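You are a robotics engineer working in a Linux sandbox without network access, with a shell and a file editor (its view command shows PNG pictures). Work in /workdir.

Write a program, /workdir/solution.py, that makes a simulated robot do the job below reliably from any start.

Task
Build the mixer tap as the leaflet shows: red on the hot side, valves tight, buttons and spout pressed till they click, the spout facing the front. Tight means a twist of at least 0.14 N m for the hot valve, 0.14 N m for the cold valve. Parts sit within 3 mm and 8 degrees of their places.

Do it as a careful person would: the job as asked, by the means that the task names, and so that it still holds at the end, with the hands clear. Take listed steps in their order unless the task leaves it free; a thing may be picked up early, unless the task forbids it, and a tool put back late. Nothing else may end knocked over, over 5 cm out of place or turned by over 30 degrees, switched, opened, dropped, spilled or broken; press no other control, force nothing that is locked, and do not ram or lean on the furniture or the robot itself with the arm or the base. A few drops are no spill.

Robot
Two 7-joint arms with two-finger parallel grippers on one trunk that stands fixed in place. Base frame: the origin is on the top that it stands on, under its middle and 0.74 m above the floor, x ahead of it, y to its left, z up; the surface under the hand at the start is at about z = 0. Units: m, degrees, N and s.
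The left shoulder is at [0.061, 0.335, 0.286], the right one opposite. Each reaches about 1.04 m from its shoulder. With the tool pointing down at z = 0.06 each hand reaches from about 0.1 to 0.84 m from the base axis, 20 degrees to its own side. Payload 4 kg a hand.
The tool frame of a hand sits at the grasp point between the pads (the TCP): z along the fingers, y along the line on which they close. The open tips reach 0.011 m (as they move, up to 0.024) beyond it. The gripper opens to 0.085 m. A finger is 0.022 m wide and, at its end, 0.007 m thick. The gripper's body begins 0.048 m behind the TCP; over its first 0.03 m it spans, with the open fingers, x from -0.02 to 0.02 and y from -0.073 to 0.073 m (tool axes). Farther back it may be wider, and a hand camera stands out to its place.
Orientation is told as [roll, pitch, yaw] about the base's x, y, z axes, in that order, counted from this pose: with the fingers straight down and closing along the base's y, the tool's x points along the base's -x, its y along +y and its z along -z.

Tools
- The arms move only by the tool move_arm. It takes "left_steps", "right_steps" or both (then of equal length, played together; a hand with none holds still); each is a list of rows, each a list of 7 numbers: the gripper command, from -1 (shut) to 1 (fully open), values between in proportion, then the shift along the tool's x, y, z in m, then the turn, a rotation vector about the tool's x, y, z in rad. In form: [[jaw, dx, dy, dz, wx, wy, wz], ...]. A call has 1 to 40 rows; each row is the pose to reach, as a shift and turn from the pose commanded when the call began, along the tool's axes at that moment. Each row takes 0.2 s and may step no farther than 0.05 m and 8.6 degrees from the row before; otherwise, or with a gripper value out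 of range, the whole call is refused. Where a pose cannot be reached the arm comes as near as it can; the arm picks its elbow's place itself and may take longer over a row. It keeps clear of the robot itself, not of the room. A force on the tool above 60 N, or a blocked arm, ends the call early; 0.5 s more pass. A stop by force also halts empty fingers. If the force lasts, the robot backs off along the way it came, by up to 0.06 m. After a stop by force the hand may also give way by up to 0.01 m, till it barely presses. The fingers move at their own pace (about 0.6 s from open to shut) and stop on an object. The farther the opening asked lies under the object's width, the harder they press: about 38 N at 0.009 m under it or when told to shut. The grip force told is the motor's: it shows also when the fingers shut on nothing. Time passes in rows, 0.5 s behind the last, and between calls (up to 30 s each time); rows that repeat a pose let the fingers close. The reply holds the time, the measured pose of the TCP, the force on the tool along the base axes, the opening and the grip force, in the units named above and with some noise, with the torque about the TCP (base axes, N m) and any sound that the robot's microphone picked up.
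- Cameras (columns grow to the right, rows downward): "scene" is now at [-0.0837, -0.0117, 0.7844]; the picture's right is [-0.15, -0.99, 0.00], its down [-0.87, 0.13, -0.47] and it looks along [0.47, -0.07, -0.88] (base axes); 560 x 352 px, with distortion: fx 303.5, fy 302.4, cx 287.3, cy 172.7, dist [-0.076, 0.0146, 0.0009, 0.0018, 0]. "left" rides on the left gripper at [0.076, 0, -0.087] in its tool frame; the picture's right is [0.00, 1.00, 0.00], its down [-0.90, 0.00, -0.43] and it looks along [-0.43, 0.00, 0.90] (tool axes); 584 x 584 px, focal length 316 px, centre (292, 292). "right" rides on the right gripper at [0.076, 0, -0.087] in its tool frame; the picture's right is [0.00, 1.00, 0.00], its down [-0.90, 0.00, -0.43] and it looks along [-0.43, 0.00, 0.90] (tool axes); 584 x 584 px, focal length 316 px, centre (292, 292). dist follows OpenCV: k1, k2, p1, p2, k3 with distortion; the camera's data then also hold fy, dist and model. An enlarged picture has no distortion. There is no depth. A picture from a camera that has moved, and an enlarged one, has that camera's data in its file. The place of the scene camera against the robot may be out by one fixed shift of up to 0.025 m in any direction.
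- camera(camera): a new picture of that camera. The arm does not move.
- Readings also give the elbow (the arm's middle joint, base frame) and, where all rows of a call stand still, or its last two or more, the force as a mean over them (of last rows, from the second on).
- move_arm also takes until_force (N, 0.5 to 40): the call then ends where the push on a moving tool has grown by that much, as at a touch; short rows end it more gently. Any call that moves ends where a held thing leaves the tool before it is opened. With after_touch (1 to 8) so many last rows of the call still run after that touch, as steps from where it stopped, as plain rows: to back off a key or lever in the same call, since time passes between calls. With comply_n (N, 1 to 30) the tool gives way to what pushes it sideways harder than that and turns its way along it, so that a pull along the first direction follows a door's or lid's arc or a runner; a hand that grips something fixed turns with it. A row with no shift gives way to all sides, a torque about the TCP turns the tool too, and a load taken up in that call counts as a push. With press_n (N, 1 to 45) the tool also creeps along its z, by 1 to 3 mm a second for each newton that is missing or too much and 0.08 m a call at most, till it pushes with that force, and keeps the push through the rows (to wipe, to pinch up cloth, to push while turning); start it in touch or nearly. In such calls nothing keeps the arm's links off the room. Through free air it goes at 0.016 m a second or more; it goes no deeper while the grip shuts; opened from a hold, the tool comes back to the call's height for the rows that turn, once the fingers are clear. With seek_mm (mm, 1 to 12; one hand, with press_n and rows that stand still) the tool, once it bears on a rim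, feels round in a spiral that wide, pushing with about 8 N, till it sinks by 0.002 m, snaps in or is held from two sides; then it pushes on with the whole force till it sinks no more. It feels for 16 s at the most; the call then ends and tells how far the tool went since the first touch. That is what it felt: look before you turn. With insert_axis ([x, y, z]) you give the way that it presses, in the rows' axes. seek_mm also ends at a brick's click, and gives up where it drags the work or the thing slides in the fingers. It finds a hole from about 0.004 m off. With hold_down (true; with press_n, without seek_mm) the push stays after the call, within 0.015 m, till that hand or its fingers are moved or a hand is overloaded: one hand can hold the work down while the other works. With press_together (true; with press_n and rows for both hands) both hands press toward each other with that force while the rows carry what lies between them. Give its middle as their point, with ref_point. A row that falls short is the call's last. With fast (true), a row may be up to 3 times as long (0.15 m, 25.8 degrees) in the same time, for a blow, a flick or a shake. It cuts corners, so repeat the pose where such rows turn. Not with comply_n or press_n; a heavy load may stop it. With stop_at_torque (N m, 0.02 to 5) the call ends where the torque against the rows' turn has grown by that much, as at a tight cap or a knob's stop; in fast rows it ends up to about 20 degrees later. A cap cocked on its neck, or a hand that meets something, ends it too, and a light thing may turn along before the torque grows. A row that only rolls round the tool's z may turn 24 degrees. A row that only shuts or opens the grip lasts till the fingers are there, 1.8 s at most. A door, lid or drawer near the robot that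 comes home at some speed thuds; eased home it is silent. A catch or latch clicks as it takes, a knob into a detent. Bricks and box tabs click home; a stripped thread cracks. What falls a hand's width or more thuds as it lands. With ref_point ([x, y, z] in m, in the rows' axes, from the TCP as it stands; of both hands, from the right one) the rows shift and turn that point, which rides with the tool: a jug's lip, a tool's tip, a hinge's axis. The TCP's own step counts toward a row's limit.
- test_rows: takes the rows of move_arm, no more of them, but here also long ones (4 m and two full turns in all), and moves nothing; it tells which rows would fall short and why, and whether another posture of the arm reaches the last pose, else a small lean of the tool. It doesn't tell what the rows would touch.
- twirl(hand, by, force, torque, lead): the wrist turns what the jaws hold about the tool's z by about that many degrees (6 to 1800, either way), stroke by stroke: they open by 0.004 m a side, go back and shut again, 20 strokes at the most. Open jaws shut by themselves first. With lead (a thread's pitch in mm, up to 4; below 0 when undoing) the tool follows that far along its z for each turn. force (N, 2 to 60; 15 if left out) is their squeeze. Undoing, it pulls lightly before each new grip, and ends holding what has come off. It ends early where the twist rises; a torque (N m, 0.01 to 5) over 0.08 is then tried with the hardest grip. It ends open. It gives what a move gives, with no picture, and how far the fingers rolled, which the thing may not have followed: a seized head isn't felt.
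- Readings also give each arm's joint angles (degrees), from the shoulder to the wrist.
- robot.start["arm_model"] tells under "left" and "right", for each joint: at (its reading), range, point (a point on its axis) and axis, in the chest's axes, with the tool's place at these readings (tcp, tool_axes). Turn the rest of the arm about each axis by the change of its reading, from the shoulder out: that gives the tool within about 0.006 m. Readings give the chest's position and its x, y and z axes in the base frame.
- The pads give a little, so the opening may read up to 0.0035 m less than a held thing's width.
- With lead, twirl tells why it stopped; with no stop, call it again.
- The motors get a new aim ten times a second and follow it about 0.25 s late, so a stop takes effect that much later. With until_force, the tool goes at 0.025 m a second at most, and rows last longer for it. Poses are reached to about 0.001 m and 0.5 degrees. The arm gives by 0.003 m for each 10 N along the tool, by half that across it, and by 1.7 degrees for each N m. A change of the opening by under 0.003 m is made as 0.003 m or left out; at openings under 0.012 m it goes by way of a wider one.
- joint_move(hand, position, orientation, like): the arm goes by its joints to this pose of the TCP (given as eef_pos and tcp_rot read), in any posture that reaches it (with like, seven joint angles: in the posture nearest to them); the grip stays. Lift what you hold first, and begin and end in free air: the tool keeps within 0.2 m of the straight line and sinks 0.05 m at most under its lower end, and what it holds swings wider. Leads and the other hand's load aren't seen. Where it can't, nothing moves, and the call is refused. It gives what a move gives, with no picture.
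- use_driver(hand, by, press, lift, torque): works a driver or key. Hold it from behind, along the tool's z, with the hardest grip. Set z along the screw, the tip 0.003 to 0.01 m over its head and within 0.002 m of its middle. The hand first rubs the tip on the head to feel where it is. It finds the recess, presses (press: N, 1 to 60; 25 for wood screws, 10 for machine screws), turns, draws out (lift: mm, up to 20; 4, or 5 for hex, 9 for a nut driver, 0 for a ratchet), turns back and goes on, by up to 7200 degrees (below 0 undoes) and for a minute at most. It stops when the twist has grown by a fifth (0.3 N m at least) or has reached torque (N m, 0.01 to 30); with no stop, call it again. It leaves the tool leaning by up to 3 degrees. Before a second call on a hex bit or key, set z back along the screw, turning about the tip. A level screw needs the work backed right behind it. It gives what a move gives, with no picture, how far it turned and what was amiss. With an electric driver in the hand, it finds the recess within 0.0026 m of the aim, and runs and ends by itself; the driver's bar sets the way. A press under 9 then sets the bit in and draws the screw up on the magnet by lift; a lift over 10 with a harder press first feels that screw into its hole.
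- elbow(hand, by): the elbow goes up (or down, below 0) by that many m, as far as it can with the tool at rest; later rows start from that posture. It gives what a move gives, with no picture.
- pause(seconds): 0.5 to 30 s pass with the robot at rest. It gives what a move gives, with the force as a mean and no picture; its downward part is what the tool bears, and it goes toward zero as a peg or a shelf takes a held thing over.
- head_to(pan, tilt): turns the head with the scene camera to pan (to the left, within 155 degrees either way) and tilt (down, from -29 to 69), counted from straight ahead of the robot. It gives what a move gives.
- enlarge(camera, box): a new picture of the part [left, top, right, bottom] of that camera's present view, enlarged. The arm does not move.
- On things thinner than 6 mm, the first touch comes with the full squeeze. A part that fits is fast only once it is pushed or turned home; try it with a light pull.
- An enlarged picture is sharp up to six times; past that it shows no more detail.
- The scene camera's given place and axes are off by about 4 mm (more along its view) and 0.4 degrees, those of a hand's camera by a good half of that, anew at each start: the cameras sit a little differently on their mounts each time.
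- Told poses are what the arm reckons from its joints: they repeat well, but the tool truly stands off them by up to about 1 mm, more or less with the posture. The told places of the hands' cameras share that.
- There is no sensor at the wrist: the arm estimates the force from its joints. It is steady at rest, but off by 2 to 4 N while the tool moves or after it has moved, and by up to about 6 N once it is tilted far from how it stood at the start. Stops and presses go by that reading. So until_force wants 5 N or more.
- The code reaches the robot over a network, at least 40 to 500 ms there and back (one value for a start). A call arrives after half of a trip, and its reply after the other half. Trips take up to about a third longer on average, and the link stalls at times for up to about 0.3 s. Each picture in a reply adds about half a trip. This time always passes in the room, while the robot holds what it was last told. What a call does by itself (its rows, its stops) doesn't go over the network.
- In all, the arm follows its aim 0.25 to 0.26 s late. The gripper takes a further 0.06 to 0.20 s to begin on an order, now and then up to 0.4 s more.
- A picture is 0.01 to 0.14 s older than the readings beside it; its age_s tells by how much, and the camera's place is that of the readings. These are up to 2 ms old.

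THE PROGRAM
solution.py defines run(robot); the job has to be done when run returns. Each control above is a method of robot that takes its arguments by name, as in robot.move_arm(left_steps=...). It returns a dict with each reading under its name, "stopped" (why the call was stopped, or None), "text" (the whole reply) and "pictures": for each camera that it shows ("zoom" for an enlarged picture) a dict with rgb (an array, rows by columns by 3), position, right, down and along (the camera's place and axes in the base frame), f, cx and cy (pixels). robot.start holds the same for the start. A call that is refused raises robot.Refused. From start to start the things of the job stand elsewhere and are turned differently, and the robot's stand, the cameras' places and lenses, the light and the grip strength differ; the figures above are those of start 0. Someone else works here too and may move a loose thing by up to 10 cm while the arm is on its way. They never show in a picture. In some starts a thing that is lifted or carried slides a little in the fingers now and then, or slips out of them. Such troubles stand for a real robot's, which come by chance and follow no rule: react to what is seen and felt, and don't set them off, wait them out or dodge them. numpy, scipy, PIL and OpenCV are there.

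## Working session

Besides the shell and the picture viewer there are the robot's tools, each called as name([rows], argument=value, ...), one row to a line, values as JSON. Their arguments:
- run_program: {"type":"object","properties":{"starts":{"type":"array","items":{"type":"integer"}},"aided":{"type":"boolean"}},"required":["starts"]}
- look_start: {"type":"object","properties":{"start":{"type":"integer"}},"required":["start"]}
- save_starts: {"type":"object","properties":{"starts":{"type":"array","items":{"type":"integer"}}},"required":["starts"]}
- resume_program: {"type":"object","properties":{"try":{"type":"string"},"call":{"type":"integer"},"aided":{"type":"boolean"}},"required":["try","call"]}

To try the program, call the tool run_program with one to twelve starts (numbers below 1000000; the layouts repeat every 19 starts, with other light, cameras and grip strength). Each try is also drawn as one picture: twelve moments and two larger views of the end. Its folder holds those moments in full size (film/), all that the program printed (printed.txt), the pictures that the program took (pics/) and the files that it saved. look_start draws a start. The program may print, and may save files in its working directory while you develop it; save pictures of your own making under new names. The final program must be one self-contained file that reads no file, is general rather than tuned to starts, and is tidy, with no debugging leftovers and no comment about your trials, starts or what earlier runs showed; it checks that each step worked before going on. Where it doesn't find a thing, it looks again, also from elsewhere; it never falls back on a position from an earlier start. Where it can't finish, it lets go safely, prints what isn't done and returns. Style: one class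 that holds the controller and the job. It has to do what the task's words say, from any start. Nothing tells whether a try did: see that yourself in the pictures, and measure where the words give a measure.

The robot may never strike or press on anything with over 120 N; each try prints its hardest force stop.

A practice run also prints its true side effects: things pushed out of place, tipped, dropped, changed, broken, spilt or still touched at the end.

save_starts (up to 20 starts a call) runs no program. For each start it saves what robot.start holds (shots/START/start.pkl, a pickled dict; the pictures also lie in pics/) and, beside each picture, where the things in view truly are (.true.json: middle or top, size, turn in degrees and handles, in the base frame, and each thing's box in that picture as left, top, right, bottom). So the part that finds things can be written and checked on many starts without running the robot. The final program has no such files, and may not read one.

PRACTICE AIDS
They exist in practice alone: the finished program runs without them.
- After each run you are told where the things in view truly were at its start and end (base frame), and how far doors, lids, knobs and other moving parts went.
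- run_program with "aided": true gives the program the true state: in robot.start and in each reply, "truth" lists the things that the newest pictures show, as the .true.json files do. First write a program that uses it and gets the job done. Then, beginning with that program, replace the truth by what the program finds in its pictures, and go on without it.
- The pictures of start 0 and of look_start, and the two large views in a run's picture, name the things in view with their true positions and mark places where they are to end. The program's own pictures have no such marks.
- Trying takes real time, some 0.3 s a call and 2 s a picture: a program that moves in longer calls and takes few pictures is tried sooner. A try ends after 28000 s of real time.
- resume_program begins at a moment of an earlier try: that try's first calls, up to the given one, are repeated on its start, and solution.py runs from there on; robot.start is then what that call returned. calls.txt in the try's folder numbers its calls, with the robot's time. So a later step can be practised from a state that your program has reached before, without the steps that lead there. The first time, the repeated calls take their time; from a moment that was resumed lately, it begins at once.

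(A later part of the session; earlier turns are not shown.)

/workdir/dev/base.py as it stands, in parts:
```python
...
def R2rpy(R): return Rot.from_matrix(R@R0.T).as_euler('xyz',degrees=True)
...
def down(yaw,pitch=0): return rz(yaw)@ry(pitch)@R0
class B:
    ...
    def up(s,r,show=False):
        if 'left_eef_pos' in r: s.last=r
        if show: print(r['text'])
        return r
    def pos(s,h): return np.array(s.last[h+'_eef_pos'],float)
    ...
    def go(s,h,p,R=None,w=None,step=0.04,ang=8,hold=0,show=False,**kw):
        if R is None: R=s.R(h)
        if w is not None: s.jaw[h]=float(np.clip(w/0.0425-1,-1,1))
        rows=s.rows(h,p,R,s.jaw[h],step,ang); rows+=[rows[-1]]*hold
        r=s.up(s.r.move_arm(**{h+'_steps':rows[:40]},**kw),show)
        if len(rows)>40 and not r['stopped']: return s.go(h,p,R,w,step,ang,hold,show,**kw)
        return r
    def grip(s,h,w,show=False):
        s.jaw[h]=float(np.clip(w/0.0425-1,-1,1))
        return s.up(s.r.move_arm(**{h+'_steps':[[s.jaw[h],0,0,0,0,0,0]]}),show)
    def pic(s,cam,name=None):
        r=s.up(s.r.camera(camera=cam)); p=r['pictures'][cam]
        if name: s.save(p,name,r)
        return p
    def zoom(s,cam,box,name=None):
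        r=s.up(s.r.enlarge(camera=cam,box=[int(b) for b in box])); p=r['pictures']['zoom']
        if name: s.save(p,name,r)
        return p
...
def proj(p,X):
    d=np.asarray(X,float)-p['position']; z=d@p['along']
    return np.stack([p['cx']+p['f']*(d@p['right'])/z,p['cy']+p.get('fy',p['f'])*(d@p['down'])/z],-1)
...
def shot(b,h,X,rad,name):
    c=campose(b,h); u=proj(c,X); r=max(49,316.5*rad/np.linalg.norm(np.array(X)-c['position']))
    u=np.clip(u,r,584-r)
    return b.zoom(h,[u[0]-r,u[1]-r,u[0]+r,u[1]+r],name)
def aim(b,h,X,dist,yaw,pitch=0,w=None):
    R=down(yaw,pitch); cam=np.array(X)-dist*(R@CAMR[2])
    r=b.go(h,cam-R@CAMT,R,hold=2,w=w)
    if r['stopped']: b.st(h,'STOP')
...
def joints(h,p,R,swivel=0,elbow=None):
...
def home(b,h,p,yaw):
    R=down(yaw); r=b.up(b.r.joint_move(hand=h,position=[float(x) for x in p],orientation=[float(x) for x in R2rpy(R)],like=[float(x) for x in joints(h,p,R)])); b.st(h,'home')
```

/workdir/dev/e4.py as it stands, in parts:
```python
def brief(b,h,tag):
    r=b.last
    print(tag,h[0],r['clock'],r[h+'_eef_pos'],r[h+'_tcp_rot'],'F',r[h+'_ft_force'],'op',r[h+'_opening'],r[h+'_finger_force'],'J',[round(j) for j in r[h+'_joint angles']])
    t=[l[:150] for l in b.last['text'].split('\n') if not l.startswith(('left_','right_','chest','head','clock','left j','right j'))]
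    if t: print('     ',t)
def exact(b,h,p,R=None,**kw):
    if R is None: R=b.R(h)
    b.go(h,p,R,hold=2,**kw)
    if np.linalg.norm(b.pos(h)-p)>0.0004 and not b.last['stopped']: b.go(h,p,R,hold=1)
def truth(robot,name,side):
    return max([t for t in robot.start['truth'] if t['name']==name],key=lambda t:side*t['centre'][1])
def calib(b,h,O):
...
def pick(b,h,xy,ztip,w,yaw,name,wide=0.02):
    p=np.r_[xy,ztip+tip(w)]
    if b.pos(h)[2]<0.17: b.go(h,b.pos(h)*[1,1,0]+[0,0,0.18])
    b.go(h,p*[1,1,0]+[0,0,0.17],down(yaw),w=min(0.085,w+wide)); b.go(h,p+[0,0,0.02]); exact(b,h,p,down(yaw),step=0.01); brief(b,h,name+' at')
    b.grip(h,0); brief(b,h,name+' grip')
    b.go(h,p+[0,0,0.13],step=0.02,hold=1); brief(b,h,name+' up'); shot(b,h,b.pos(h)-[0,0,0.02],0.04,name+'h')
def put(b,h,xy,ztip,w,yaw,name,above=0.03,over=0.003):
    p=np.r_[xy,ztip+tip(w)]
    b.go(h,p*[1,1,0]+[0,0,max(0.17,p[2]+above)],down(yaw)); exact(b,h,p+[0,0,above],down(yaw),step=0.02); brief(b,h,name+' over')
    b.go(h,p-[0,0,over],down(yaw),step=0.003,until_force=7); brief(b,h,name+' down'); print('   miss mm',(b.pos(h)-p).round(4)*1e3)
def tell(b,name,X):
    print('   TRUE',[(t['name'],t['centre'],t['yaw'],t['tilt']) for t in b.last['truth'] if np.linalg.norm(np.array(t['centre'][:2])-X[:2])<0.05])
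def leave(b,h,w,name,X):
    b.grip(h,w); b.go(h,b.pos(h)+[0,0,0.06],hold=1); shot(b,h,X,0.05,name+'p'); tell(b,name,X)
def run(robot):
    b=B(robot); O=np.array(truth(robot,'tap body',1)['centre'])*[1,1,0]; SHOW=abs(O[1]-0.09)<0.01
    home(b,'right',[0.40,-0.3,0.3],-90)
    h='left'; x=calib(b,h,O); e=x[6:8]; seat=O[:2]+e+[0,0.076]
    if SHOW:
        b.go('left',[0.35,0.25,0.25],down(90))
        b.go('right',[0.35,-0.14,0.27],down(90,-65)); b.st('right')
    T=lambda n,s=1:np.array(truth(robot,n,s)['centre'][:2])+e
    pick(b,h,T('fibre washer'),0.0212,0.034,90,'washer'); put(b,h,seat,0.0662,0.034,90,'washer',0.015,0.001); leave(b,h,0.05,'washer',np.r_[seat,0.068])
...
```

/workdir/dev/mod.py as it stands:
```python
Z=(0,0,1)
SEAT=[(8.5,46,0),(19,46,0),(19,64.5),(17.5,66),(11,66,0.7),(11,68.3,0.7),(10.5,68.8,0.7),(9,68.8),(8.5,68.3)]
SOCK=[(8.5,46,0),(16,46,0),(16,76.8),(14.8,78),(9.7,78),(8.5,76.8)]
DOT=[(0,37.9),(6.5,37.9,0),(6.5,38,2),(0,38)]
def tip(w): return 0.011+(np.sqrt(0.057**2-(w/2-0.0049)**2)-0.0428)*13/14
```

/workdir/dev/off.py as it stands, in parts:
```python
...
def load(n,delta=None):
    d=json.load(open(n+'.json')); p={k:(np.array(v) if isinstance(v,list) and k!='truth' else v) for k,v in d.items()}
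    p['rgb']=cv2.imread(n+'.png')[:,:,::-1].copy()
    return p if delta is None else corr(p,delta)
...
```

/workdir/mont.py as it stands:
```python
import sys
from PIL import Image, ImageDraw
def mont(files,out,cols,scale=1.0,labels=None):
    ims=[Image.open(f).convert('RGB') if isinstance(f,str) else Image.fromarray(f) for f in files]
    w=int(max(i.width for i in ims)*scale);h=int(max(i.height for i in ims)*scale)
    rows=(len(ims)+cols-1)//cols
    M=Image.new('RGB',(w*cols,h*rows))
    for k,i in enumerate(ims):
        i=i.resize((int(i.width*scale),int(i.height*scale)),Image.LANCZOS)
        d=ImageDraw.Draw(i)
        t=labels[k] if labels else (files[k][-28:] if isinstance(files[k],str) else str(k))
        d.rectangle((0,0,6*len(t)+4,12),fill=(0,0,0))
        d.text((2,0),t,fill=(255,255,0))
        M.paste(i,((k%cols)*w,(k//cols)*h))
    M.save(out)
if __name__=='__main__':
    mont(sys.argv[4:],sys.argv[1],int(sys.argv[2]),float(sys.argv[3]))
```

```bash
cd /workdir/runs; ls -ld --time-style=full-iso 005*/film.png 005*/calleft0.png; grep -v "stopped in row" 005_start11/printed.txt | cut -c1-230 | head -44; grep -A1 -E "handle (grip|down)|twirl|^press l" 005_start[89]/printed.txt | cut -c1-220; cd 005_start8; python3 ../../mont.py ../../v/a.png 4 0.7 handleh.png handle0.png handle1.png ../005_start9/handleh.png button0.png button1.png ring0.png ring1.png coverp.png handlep.png buttonp.png ringp.png
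```

```text
-rw-r--r-- 1 agent agent  366164 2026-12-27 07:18:04.226841900 +0000 005_start11/calleft0.png
-rw-r--r-- 1 agent agent 1361017 1970-01-01 00:00:00.000000000 +0000 005_start11/film.png
-rw-r--r-- 1 agent agent  352729 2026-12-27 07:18:05.358841849 +0000 005_start8/calleft0.png
-rw-r--r-- 1 agent agent 1392486 1970-01-01 00:00:00.000000000 +0000 005_start8/film.png
-rw-r--r-- 1 agent agent  506687 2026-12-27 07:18:12.966841507 +0000 005_start9/calleft0.png
-rw-r--r-- 1 agent agent 1387153 1970-01-01 00:00:00.000000000 +0000 005_start9/film.png
home right t 3.9 [0.3994, -0.2999, 0.3003] [-0.2, 0.0, -89.9] F [-1.4, 0.8, -1.2] M [-0.17, -0.12, 0.03] op 0.0851 0.0 stop None J [1.7, 5.8, -3.6, 101.7, 0.4, 72.6, 84.8]
CAL left [ 0.34  0.86  0.65 -1.93  0.83  0.74 -0.97 -0.6   0.02  0.12] 0.8710458772273042
washer at l 23.6 [0.2888, 0.2246, 0.0442] [-0.1, 0.0, 89.7] F [0.2, -1.4, 1.0] op 0.0543 0.0 J [22, 27, -4, 142, 9, 12, 56]
washer grip l 25.5 [0.2891, 0.2241, 0.0442] [-0.2, 0.0, 89.7] F [-0.8, -0.8, 0.8] op 0.0341 27.3 J [22, 27, -4, 142, 9, 12, 56]
washer up l 27.8 [0.2894, 0.2247, 0.1744] [0.0, 0.3, 89.8] F [-0.7, -1.1, -0.9] op 0.0341 27.9 J [14, 4, -11, 131, 1, 45, 65]
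washer over l 33.6 [0.3142, 0.1144, 0.1037] [0.0, 0.1, 90.0] F [0.4, -0.9, 1.1] op 0.0341 28.2 J [29, 23, -14, 124, 10, 34, 40]
washer down l 35.8 [0.3137, 0.1153, 0.0893] [0.1, -0.4, 90.0] F [-1.1, -0.3, 2.3] op 0.0341 27.9 J [30, 25, -13, 125, 11, 32, 39]
   miss mm [-0.3 -0.1  0.1]
   TRUE [('fibre washer', [0.315, 0.116, 0.068], -90.0, 0)]
valve at l 45.9 [0.3645, 0.2242, 0.058] [0.0, 0.2, -179.6] F [-0.4, -1.2, 1.2] op 0.0495 0.1 J [21, 28, 3, 129, -4, 23, -16]
valve grip l 47.2 [0.3646, 0.2241, 0.0581] [0.1, 0.2, -179.6] F [0.1, -2.1, 1.6] op 0.0275 28.1 J [21, 28, 3, 129, -4, 23, -16]
valve up l 49.4 [0.3641, 0.2244, 0.1875] [0.0, 0.2, -179.6] F [-0.7, -0.8, -2.5] op 0.0275 27.7 J [23, 11, 4, 119, -1, 50, -18]
valve over l 53.5 [0.3144, 0.1155, 0.1342] [-0.1, 0.3, 180.0] F [0.4, -1.5, 0.3] op 0.0275 27.8 J [39, 18, -2, 122, 1, 40, -41]
valve down l 56.7 [0.3141, 0.116, 0.1049] [0.0, -0.2, 179.9] F [0.1, -0.2, 2.1] op 0.0275 27.5 J [38, 22, -2, 124, 1, 34, -41]
   miss mm [0.1 0.6 1.4]
twirl l 121.0 [0.314, 0.1167, 0.1012] [0.5, 0.5, -89.7] F [-1.0, -1.0, -0.1] op 0.0416 0.2 J [-7, 47, -74, 123, 58, 58, 169]
      ['fingers rolled: 990.0', 'strokes: 6']
   TRUE [('fibre washer', [0.314, 0.116, 0.068], -90.0, 0), ('hot valve', [0.314, 0.116, 0.088], 0.0, 0)]
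cover at l 136.3 [0.3479, 0.2883, 0.0554] [0.1, 0.2, 179.8] F [-0.1, -0.4, 0.3] op 0.0675 0.1 J [-8, 28, -20, 134, 27, 21, -36]
cover grip l 138.1 [0.348, 0.2882, 0.0556] [0.2, 0.2, -179.9] F [-1.1, -0.9, 0.4] op 0.0469 27.6 J [-8, 28, -20, 134, 27, 21, -36]
cover up l 140.3 [0.3484, 0.2888, 0.1854] [0.2, 0.2, -179.8] F [-0.9, 0.0, -2.3] op 0.0469 27.6 J [-22, 10, -34, 123, 7, 49, -16]
cover over l 144.6 [0.3138, 0.1153, 0.1696] [-0.1, 0.1, -179.8] F [-0.4, 0.8, -0.3] op 0.0469 27.6 J [9, 19, -39, 118, 16, 49, -57]
cover down l 150.9 [0.314, 0.1155, 0.0916] [-0.1, 0.1, 179.8] F [-0.2, -1.5, 1.1] op 0.0469 27.8 J [16, 28, -32, 124, 27, 34, -67]
   miss mm [-0.   0.1  2.3]
   TRUE [('fibre washer', [0.314, 0.116, 0.068], -90.0, 0), ('valve cover', [0.315, 0.115, 0.072], 93.0, 0), ('hot valve', [0.314, 0.116, 0.088], 0.0, 0)]
handle at l 159.2 [0.4562, 0.3746, 0.0379] [0.1, -0.2, 135.0] F [-1.2, 0.1, 0.8] op 0.0587 0.0 J [-30, 42, -35, 114, 41, 36, 13]
handle grip l 160.9 [0.4559, 0.3746, 0.0379] [-0.3, 0.0, 135.0] F [0.4, 0.6, 0.7] op 0.0361 27.3 J [-30, 42, -35, 115, 41, 36, 13]
handle up l 163.2 [0.4568, 0.3742, 0.1686] [-0.3, 0.0, 135.0] F [-0.2, 0.2, -1.7] op 0.0361 28.3 J [-40, 30, -48, 106, 27, 56, 25]
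handle over l 168.8 [0.3136, 0.115, 0.154] [0.0, 0.1, -134.8] F [-0.6, 0.2, 0.1] op 0.0361 27.1 J [15, 19, -31, 120, 14, 45, -100]
handle down l 172.2 [0.3139, 0.1156, 0.1211] [-0.1, 0.1, -135.3] F [0.4, 0.0, 1.5] op 0.0361 27.2 J [18, 23, -28, 122, 17, 39, -103]
   miss mm [-0.1  0.2  2.1]
   TRUE [('fibre washer', [0.314, 0.116, 0.068], -90.0, 0), ('valve cover', [0.315, 0.115, 0.072], 93.0, 0), ('cross handle', [0.315, 0.116, 0.104], 0.0, 0), ('hot valve', [0.314, 0.116, 0.088], 0.0, 0)]
button at l 182.8 [0.4483, 0.2655, 0.0383] [-0.3, 0.1, 90.2] F [1.4, -0.4, 1.0] op 0.0411 0.1 J [-22, 46, -46, 115, 52, 41, 32]
button grip l 184.1 [0.4483, 0.2654, 0.0381] [-0.2, 0.1, 90.2] F [0.7, -0.4, 1.3] op 0.0209 28.0 J [-22, 46, -46, 115, 52, 41, 32]
button up l 186.3 [0.4472, 0.2651, 0.1679] [-0.3, 0.1, 90.2] F [-0.1, 0.2, -0.9] op 0.0209 28.1 J [-32, 35, -61, 108, 36, 59, 45]
button over l 189.6 [0.314, 0.1157, 0.1581] [0.2, 0.0, 90.3] F [-0.5, 0.5, 1.5] op 0.0209 28.0 J [-5, 28, -61, 118, 31, 52, 16]
button down l 191.8 [0.3138, 0.1156, 0.1393] [-0.3, 0.0, 89.9] F [1.0, -0.5, -1.5] op 0.0209 27.6 J [-2, 29, -58, 120, 34, 48, 14]
   miss mm [-0.2  0.2  1.4]
   TRUE [('fibre washer', [0.314, 0.116, 0.068], -90.0, 0), ('valve cover', [0.315, 0.115, 0.072], 93.0, 0), ('cross handle', [0.315, 0.116, 0.104], 0.0, 0), ('hot valve', [0.314, 0.116, 0.088], 0.0, 0), ('hot button', [0.314, 0.1
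press l 194.3 [0.314, 0.1152, 0.1372] [-0.4, -0.3, 89.8] F [-3.9, 4.1, 22.8] op 0.0209 27.3 J [-2, 29, -57, 121, 35, 48, 13]
   TRUE [('fibre washer', [0.314, 0.116, 0.068], -90.0, 0), ('valve cover', [0.315, 0.115, 0.072], 93.0, 0), ('cross handle', [0.315, 0.116, 0.104], 0.0, 0), ('hot valve', [0.314, 0.116, 0.088], 0.0, 0), ('hot button', [0.314, 0.1
ring at l 203.1 [0.473, -0.064, 0.0358] [-0.3, 0.0, 89.7] F [-0.4, -0.6, -1.1] op 0.0675 0.1 J [22, 60, -44, 77, 45, 60, 16]
ring grip l 204.8 [0.4737, -0.0638, 0.036] [0.1, 0.1, 89.7] F [-0.3, -0.3, 0.6] op 0.0473 27.5 J [22, 60, -44, 77, 44, 60, 17]
ring up l 207.1 [0.4722, -0.0654, 0.1651] [0.1, 0.1, 89.6] F [0.7, -0.4, -1.5] op 0.0473 28.1 J [21, 51, -49, 70, 38, 75, 22]
005_start8/printed.txt:twirl l 134.5 [0.3141, 0.1656, 0.1004] [1.0, -0.1, -90.0] F [1.6, 0.2, -1.3] op 0.0412 0.1 J [-17, 45, -76, 129, 59, 55, 173]
005_start8/printed.txt-      ['fingers rolled: 990.0', 'strokes: 6']
--
005_start8/printed.txt:handle grip l 181.8 [0.4715, 0.4264, 0.0386] [-0.2, 0.1, 145.2] F [0.3, 0.2, -0.1] op 0.036 34.2 J [-35, 43, -33, 110, 38, 38, 14]
005_start8/printed.txt-handle up l 184.2 [0.4722, 0.4261, 0.1682] [-0.1, 0.1, 145.2] F [1.6, 1.1, -2.8] op 0.036 34.5 J [-43, 32, -44, 102, 26, 57, 24]
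--
005_start8/printed.txt:handle down l 203.6 [0.3148, 0.1663, 0.1218] [-0.1, -0.5, -135.1] F [1.2, -0.7, 0.0] op 0.036 33.7 J [14, 19, -23, 127, 11, 36, -89]
005_start8/printed.txt-      ["stopped in row 13 (left hand): the force on the tool changed by as much as was asked; the commanded pose now lies on the row's line, as far along as t"]
--
005_start8/printed.txt:press l 246.6 [0.3147, 0.1659, 0.1398] [0.0, -0.4, 89.7] F [-5.4, 5.0, 25.9] op 0.0208 35.1 J [-15, 28, -64, 125, 36, 48, 19]
005_start8/printed.txt-   TRUE [('fibre washer', [0.314, 0.166, 0.068], -90.0, 0), ('valve cover', [0.315, 0.166, 0.072], -51.0, 0), ('cross handle', [0.314, 0.166, 0.104], 0.0, 0), ('hot valve', [0.314, 0.166, 0.088], 0
--
005_start9/printed.txt:twirl l 124.9 [0.3147, 0.0155, 0.0997] [-0.8, -0.4, -90.3] F [0.1, 0.0, 1.1] op 0.0417 0.0 J [9, 50, -67, 110, 54, 60, 170]
005_start9/printed.txt-      ['fingers rolled: 990.0', 'strokes: 6']
--
005_start9/printed.txt:handle grip l 164.3 [0.3933, 0.2391, 0.035] [0.0, 0.2, 172.4] F [0.3, -3.4, 2.7] op 0.0567 26.8 J [3, 35, -17, 125, 25, 23, -32]
005_start9/printed.txt-handle up l 166.5 [0.3912, 0.2413, 0.1637] [-0.1, 0.0, 172.3] F [-0.4, -1.8, -0.7] op 0.0567 26.5 J [-9, 19, -30, 117, 13, 47, -21]
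--
005_start9/printed.txt:handle down l 173.3 [0.3152, 0.0149, 0.1233] [0.2, 0.3, -180.0] F [0.1, -0.7, 2.9] op 0.0567 27.2 J [31, 30, -27, 109, 19, 45, -69]
005_start9/printed.txt-      ["stopped in row 11 (left hand): the force on the tool changed by as much as was asked; the commanded pose now lies on the row's line, as far along as t"]
--
005_start9/printed.txt:press l 194.0 [0.3147, 0.0134, 0.1365] [-0.6, 0.2, 90.0] F [-3.9, 2.4, 24.4] op 0.0207 26.8 J [19, 34, -48, 108, 32, 52, 8]
005_start9/printed.txt-      ['heard: snap']
```

View /workdir/v/a.png

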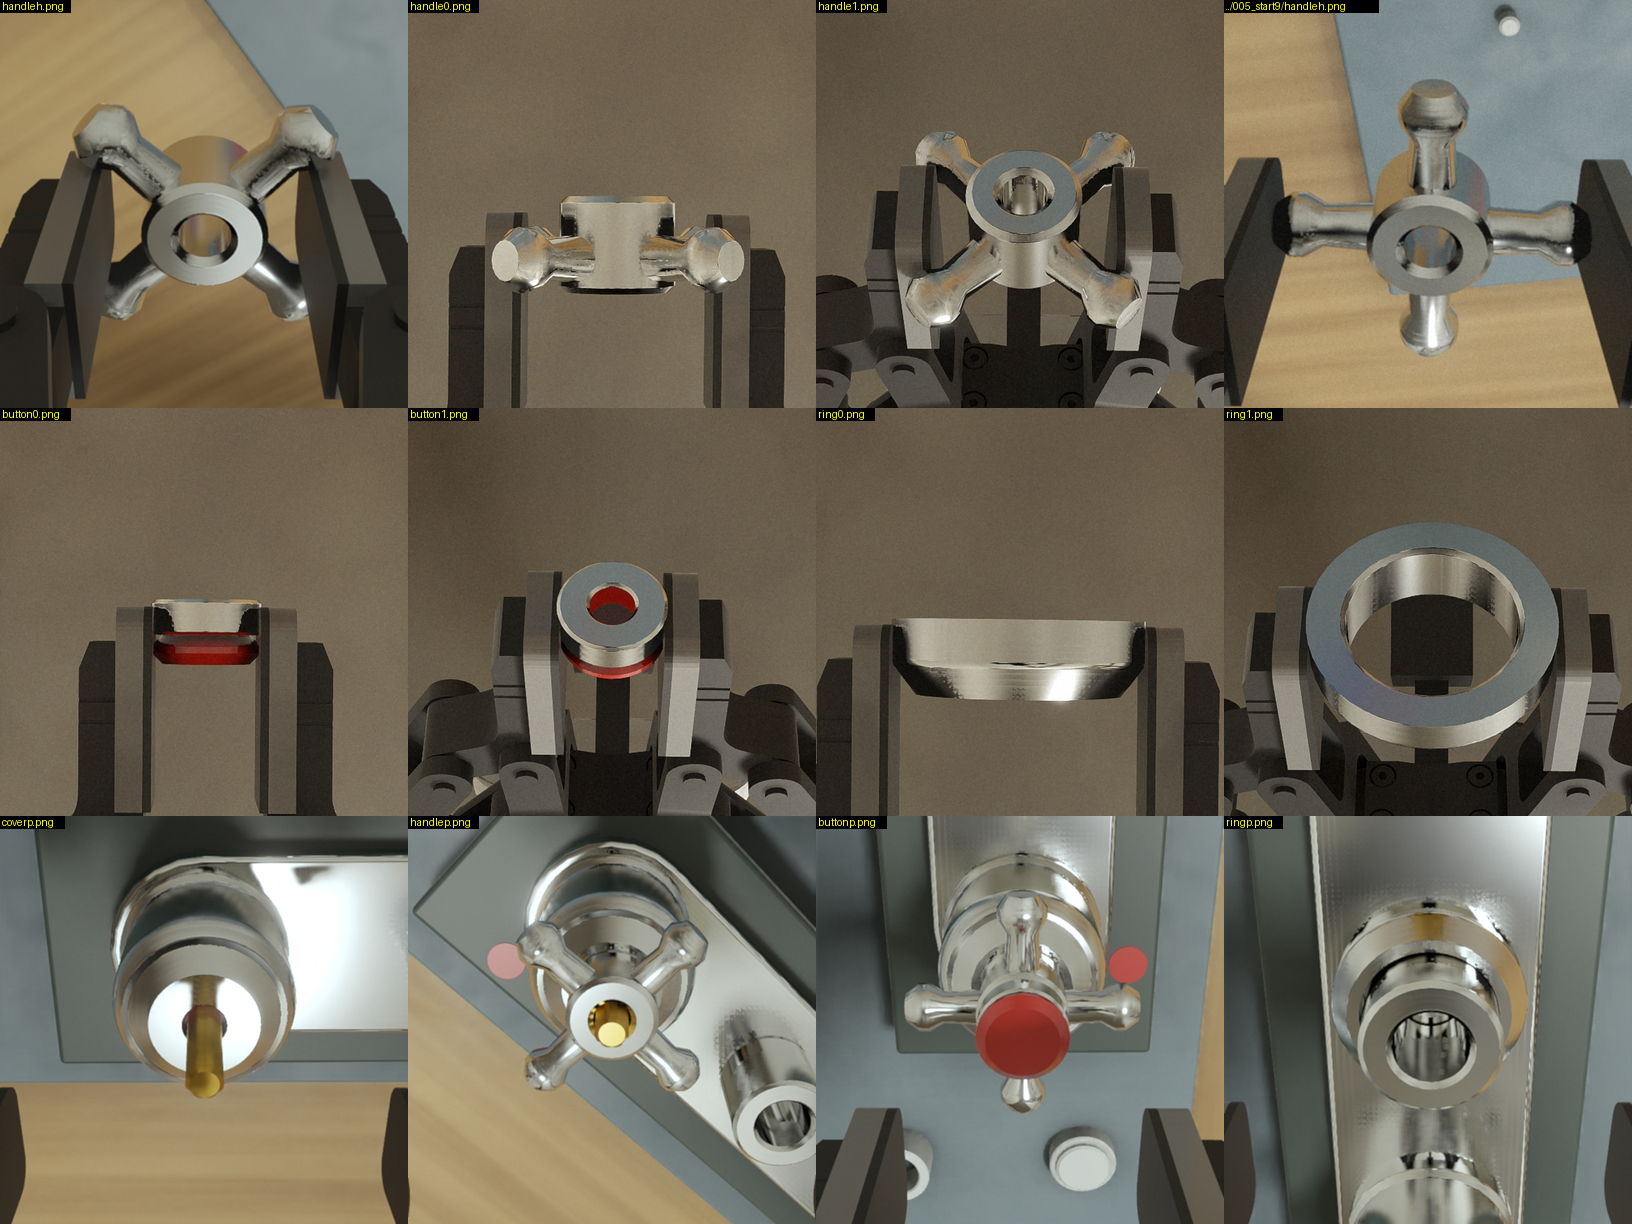

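```bash
cd /workdir/runs; grep -n -B1 "heard" 005*/printed.txt | cut -c1-200; grep -A1 "button down" 005*/printed.txt | cut -c1-170; cd ..; cat > /tmp/c.py <<'E'
exec(open('/workdir/dev/off.py').read())
ims=[]
for s in (0,8,9,12,4,16):
    d=pickle.load(open(f'shots/{s}/start.pkl','rb')); p=d['pictures']['scene']
    O=np.array([t for t in json.load(open(f'shots/{s}/pics/000_scene.true.json'))['things'] if t['name']=='tap body'][0]['centre'])
    g=np.stack(np.meshgrid(np.arange(0.55,-0.55,-0.0025),np.arange(0.7,-0.7,-0.0025),indexing='ij'),-1)+O[:2]
    X=np.dstack([g,np.zeros(g.shape[:2])]); A=np.array([p['right'],p['down'],p['along']])
    u,_=cv2.projectPoints(((X-p['position'])@A.T).reshape(-1,3),np.zeros(3),np.zeros(3),np.array([[p['f'],0,p['cx']],[0,p['fy'],p['cy']],[0,0,1]]),p['dist'])
    im=cv2.remap(p['rgb'],u.reshape(*g.shape[:2],2).astype(np.float32),None,cv2.INTER_LINEAR)
    for v in np.arange(-0.6,0.61,0.1): cv2.line(im,(int((0.7-v)/0.0025),0),(int((0.7-v)/0.0025),440),(0,255,0) if abs(v)<.01 else (0,90,255),1)
    for v in np.arange(-0.5,0.51,0.1): cv2.line(im,(0,int((0.55-v)/0.0025)),(560,int((0.55-v)/0.0025)),(0,255,0) if abs(v)<.01 else (0,90,255),1)
    ims.append(im)
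mont(ims,'v/a.png',3)
E
python3 /tmp/c.py
```

```text
005_start11/printed.txt-41-button down l 191.8 [0.3138, 0.1156, 0.1393] [-0.3, 0.0, 89.9] F [1.0, -0.5, -1.5] op 0.0209 27.6 J [-2, 29, -58, 120, 34, 48, 14]
005_start11/printed.txt:42:      ['heard: snap', "stopped in row 8 (left hand): the force on the tool changed by as much as was asked; the commanded pose now lies on the row's line, as far along as th
--
005_start8/printed.txt-45-button down l 243.7 [0.315, 0.1662, 0.1404] [0.0, -0.1, 89.7] F [2.3, -0.6, -7.5] op 0.0208 34.6 J [-15, 28, -64, 125, 35, 48, 19]
005_start8/printed.txt:46:      ['heard: snap', "stopped in row 7 (left hand): the force on the tool changed by as much as was asked; the commanded pose now lies on the row's line, as far along as th"
--
005_start9/printed.txt-45-press l 194.0 [0.3147, 0.0134, 0.1365] [-0.6, 0.2, 90.0] F [-3.9, 2.4, 24.4] op 0.0207 26.8 J [19, 34, -48, 108, 32, 52, 8]
005_start9/printed.txt:46:      ['heard: snap']
005_start11/printed.txt:button down l 191.8 [0.3138, 0.1156, 0.1393] [-0.3, 0.0, 89.9] F [1.0, -0.5, -1.5] op 0.0209 27.6 J [-2, 29, -58, 120, 34, 48, 14]
005_start11/printed.txt-      ['heard: snap', "stopped in row 8 (left hand): the force on the tool changed by as much as was asked; the commanded pose now lies on the row
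--
005_start8/printed.txt:button down l 243.7 [0.315, 0.1662, 0.1404] [0.0, -0.1, 89.7] F [2.3, -0.6, -7.5] op 0.0208 34.6 J [-15, 28, -64, 125, 35, 48, 19]
005_start8/printed.txt-      ['heard: snap', "stopped in row 7 (left hand): the force on the tool changed by as much as was asked; the commanded pose now lies on the row'
--
005_start9/printed.txt:button down l 191.7 [0.3145, 0.0141, 0.1407] [-0.3, 0.2, 90.1] F [0.4, -0.6, 2.2] op 0.0207 26.6 J [18, 34, -48, 108, 32, 52, 8]
005_start9/printed.txt-      ["stopped in row 8 (left hand): the force on the tool changed by as much as was asked; the commanded pose now lies on the row's line, as far 
```

View /workdir/v/a.png

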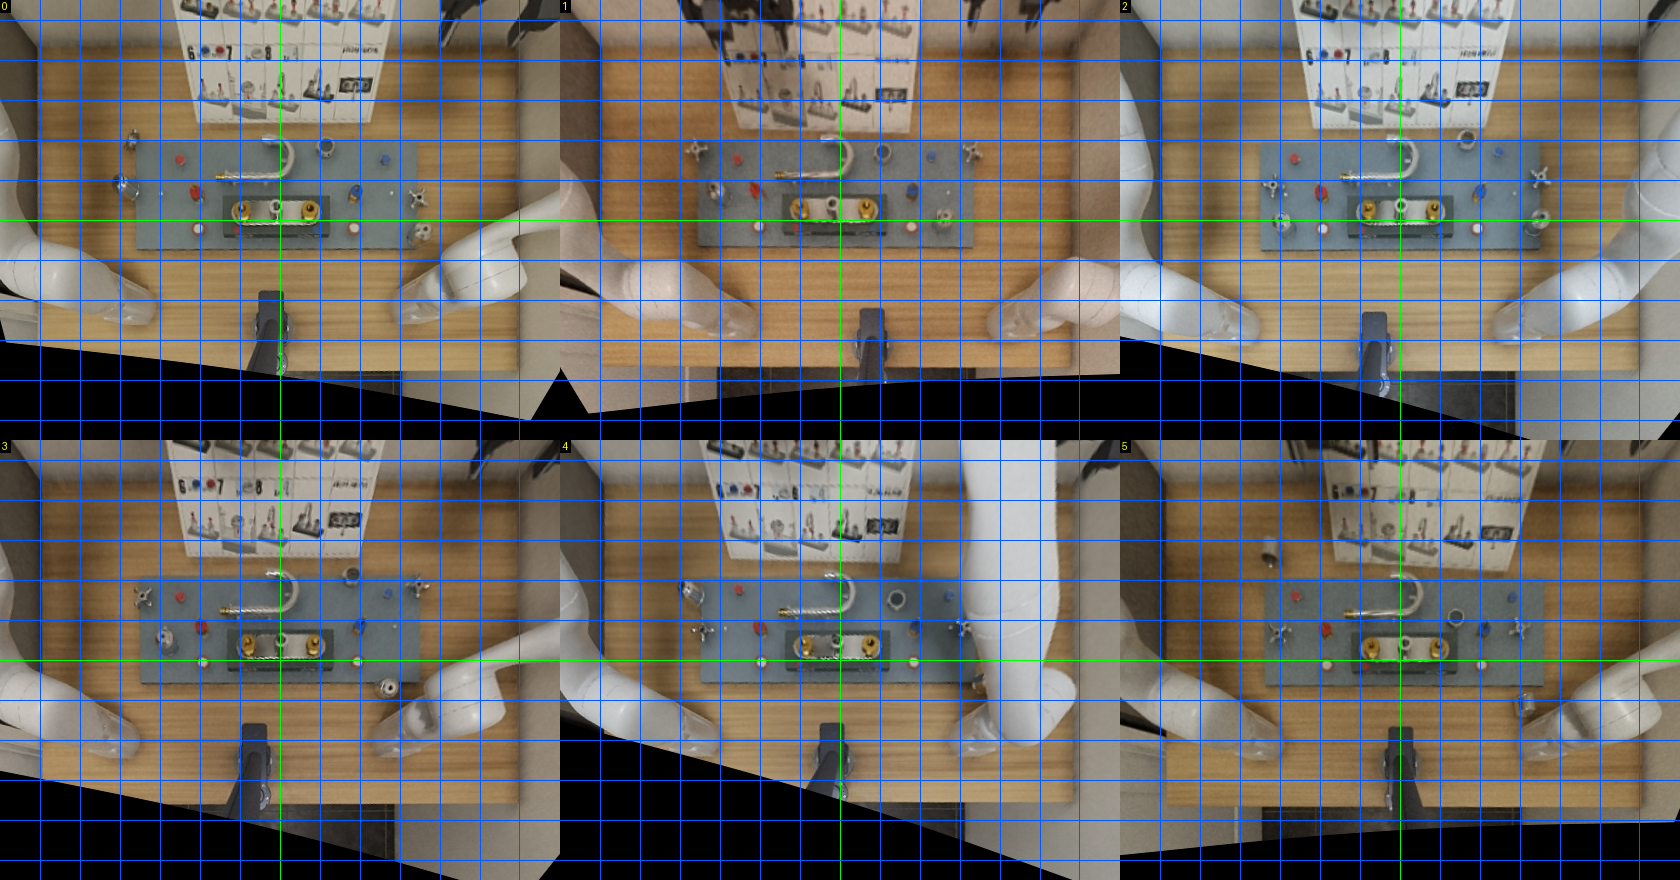

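```bash
cd /workdir; cat > /tmp/c.py <<'E'
exec(open('/workdir/dev/off.py').read())
def grid(n,cx,top,wpx,wmm,H,W,k=13):
    im=cv2.imread(n)[:,:,::-1]; s=wpx/wmm
    xs=cx+s*np.arange(-W*k,W*k)/k; ys=top+s*np.arange((H+3)*k,-3*k,-1)/k
    m=np.stack(np.meshgrid(xs,ys),-1).astype(np.float32)
    o=cv2.remap(im,m,None,cv2.INTER_CUBIC); o=(255*(o/255.)**0.7).astype(np.uint8); g=o.copy()
    for r in range(-W//5*5,W+1,5): cv2.line(g,((W+r)*k,0),((W+r)*k,9999),(0,255,0),1); cv2.putText(o,str(r),((W+r)*k,12),0,0.4,(255,255,0))
    for z in range(0,H+3,5): cv2.line(g,(0,(H+3-z)*k),(9999,(H+3-z)*k),(0,255,0),1); cv2.putText(o,str(z),(0,(H+3-z)*k),0,0.4,(255,255,0))
    return cv2.addWeighted(o,0.7,g,0.3,0)
f=584/408
A=[grid('runs/004_start5/valve0.png',201*f,(512-408)*f,134*f,30,64,18,11),grid('runs/004_start5/cover0.png',(1018-816)*f,(940-816)*f,221*f,47,48,26,14)]
mont(A,'v/a.png',2)
A=[grid('runs/005_start8/handle0.png',(618-408)*f,197*f,114*f,22,20,27,15),grid('runs/005_start8/ring0.png',(1019-816)*f,(620-408)*f,253*f,48,20,27,15),grid('runs/005_start8/button0.png',207*f,(600-408)*f,108*f,21,13,13,24)]
mont(A,'v/b.png',2)
E
python3 /tmp/c.py
```

```text
(no output)
```

View /workdir/v/a.png

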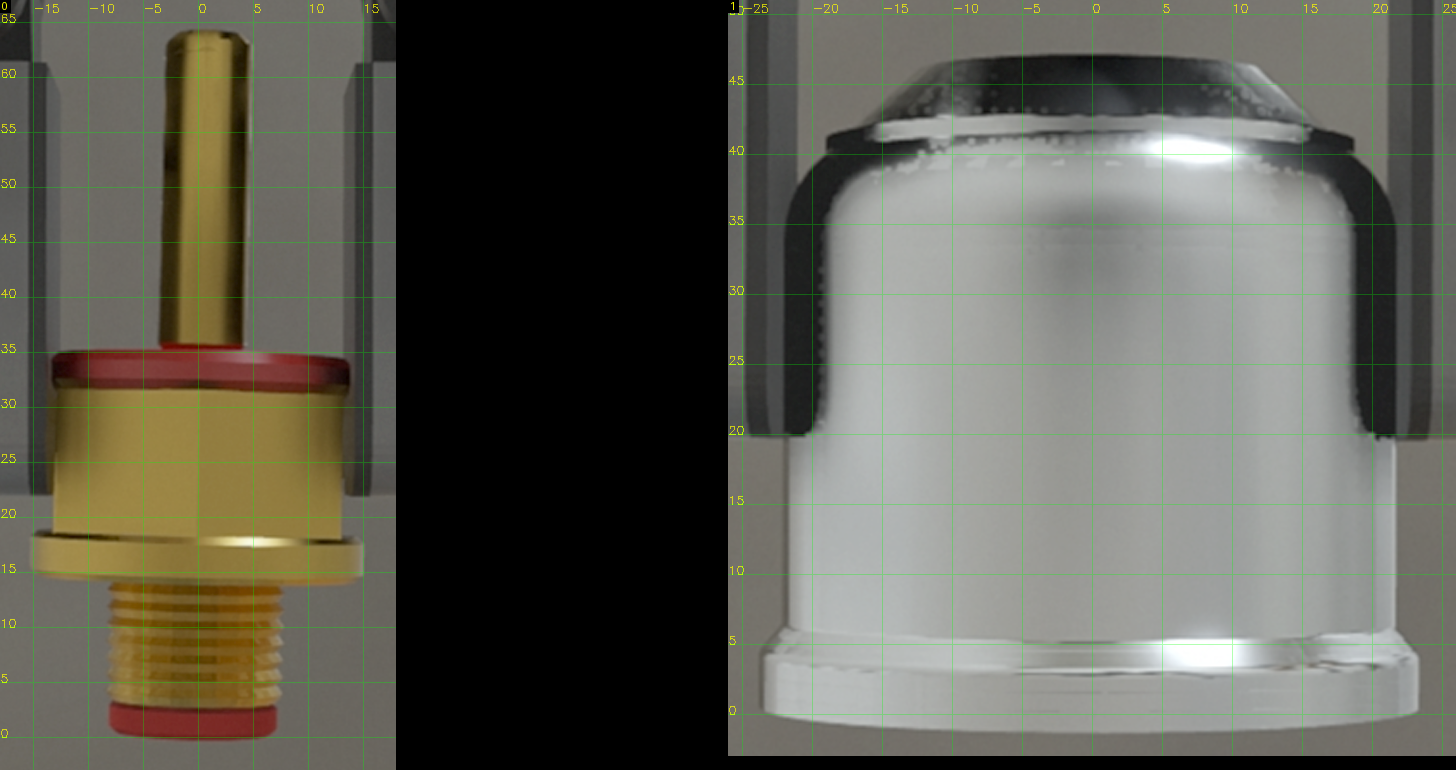

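View /workdir/v/b.png

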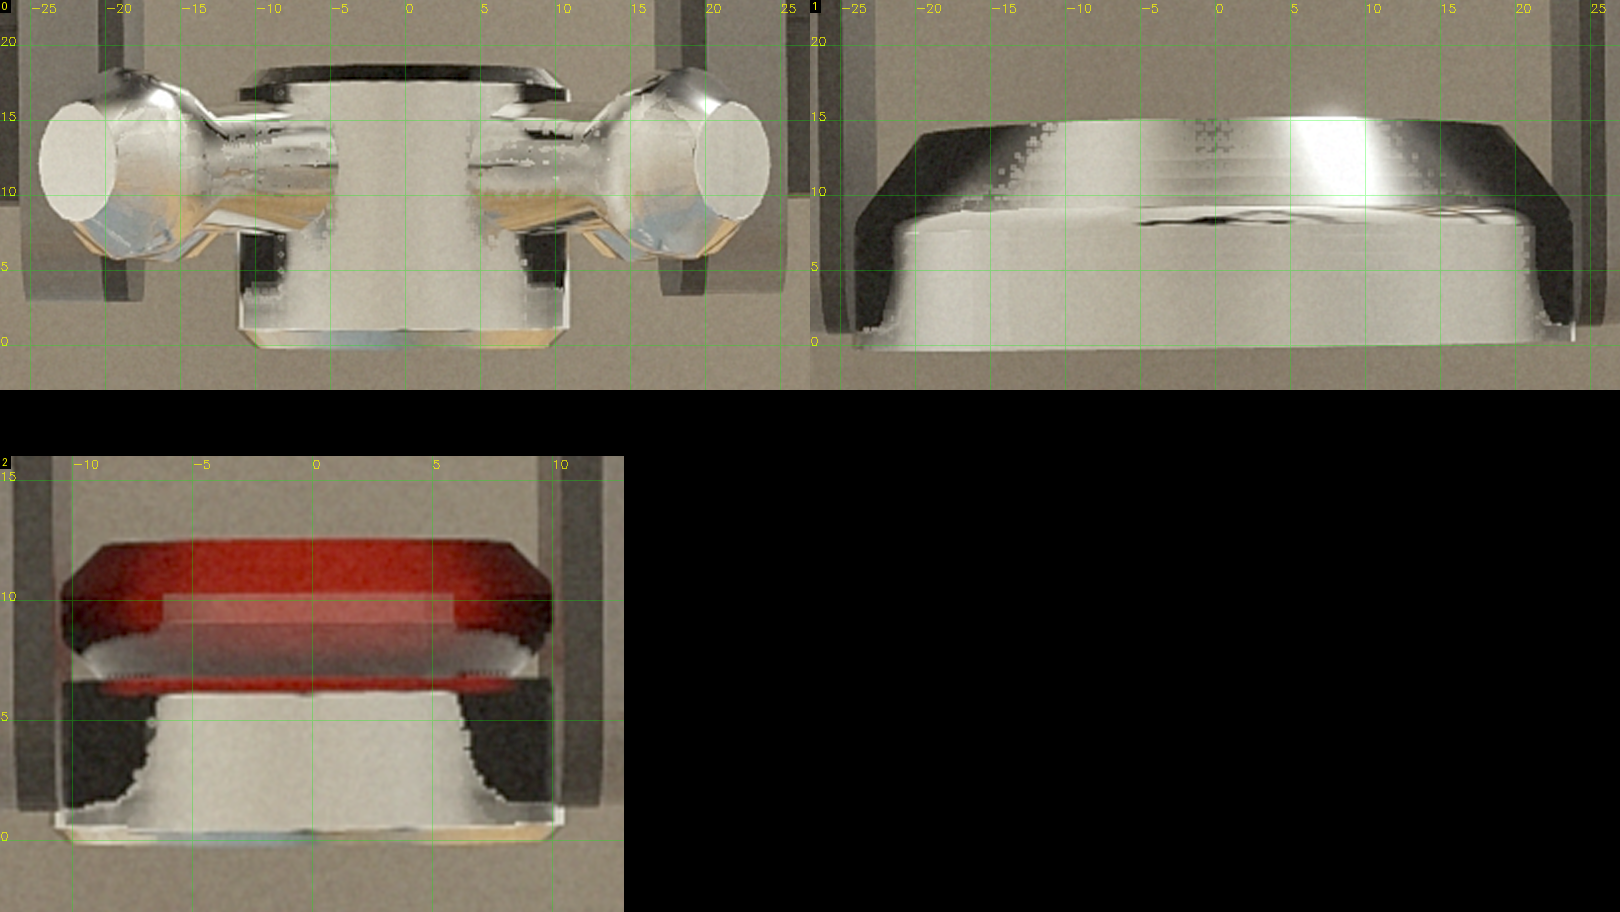

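```bash
cd /workdir; python3 - <<'E'
s=open('dev/e4.py').read()
s=s[:s.index('def run(robot):')]+'''
def jm(b,h,p,R,sw=0):
    q=joints(h,p,R,sw); t=b.last['clock']; q0=np.array(b.last[h+'_joint angles'])
    b.up(b.r.joint_move(hand=h,position=[float(x) for x in p],orientation=[float(x) for x in R2rpy(R)],like=[float(x) for x in q])); brief(b,h,'jm'); print('   like',q.round(),'dq',(q-q0).round(),'dt',round(b.last['clock']-t,1))
def run(robot):
    b=B(robot); O=np.array(truth(robot,'tap body',1)['centre'])*[1,1,0]
    if abs(O[1]-0.04)<0.01:
        home(b,'right',[0.40,-0.38,0.3],-90)
        h='left'; x=calib(b,h,O); e=x[6:8]; seat=O[:2]+e+[0,0.076]
        T=lambda n,s=1:np.array(truth(robot,n,s)['centre'][:2])+e
        pick(b,h,T('fibre washer'),0.0212,0.034,90,'washer'); put(b,h,seat,0.0662,0.034,90,'washer',0.015,0.001); leave(b,h,0.05,'washer',np.r_[seat,0.068])
        pick(b,h,T('hot valve'),0.034,0.028,180,'valve'); put(b,h,seat,0.08,0.028,180,'valve')
        for i in range(3):
            b.up(robot.twirl(hand='left',by=1500,force=15,torque=0.2,lead=1.5)); brief(b,h,'twirl'); shot(b,h,np.r_[seat,0.09],0.04,'tw'); tell(b,'',seat)
            if b.last['stopped']: break
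        b.grip(h,0); print(b.last['left_moment'])
        for i in range(16):
            b.up(robot.move_arm(left_steps=[[-1,0,0,0,0,0,np.radians(1.5 if i<8 else 4)]]*3)); brief(b,h,'turn'); print(b.last['left_moment']); shot(b,h,np.r_[seat,0.09],0.04,'tw'); tell(b,'',seat)
        b.grip(h,0.05)
        return
    home(b,'left',[0.40,0.38,0.3],90); home(b,'right',[0.40,-0.3,0.3],-90)
    h='right'; x=calib(b,h,O); e=x[6:8]; O=O+np.r_[e,0]
    T=lambda n,s=1:np.array(truth(robot,n,s)['centre'][:2])+e
    pick(b,h,T('spout ring'),0.014,0.048,-90,'ring')
    put(b,h,O[:2],0.050,0.048,-90,'ring',0.04);leave(b,h,0.062,'ring',O+[0,0,0.06])
    G=O+[0.0905,0.059,0.03]
    for k,(y,pt) in enumerate(((-90,25),(-90,0),(-30,0))):
        aim(b,h,G+[0.03,0,0],0.26,y,pt); shot(b,h,G+[0.04,-0.01,0],0.115,f'spoutv{k}')
    R=down(-90,50); p=G-R[:,2]*0.012
    b.go(h,p+[0,0,0.13],R,w=0.042,hold=1); b.go(h,p-0.04*R[:,2],R,hold=1); b.pic(h,'spouta'); exact(b,h,p,R,step=0.01); brief(b,h,'spout at'); b.grip(h,0); brief(b,h,'grip')
    b.go(h,p+[0,0,0.05],R,step=0.01); b.go(h,p+[0,0,0.24],R,hold=1); brief(b,h,'up'); b.pic(h,'spouth'); print([t for t in b.last['truth'] if t['name']=='spout'])
    R=down(90,-40); G=O+[0,0,0.078+0.083]; p=G-R[:,2]*0.012
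    jm(b,h,p+[0.0,0,0.12],R); exact(b,h,p+[0,0,0.015],R,step=0.02); brief(b,h,'over'); b.pic(h,'spouto'); shot(b,h,O+[0,0,0.1],0.05,'spoutoz'); tell(b,'',O-[0.04,0,0])
    b.up(robot.head_to(pan=0,tilt=62)); pp=b.pic('scene'); c=proj(pp,O+[0,0,0.1]); b.zoom('scene',[c[0]-47,c[1]-30,c[0]+47,c[1]+30],'spouts')
    b.go(h,p-[0,0,0.025],R,step=0.003,until_force=7); brief(b,h,'down'); print('   miss mm',(b.pos(h)-p).round(4)*1e3)
    for f in (10,18,26,34):
        b.up(robot.move_arm(right_steps=[[-1,0,0,0,0,0,0]]*8,press_n=f,insert_axis=[float(v) for v in R.T@[0,0,-1]])); brief(b,h,'press'); print('   miss mm',(b.pos(h)-p).round(4)*1e3)
        if 'heard' in b.last['text']: break
    b.grip(h,0.045); b.go(h,b.pos(h)-0.06*R[:,2],R); b.pic(h,'spoutp');tell(b,'',O-[0.04,0,0])
'''
open('dev/e5.py','w').write(s)
E
cat dev/base.py dev/vis.py dev/mod.py dev/e5.py > solution.py
```

```text
(no output)
```

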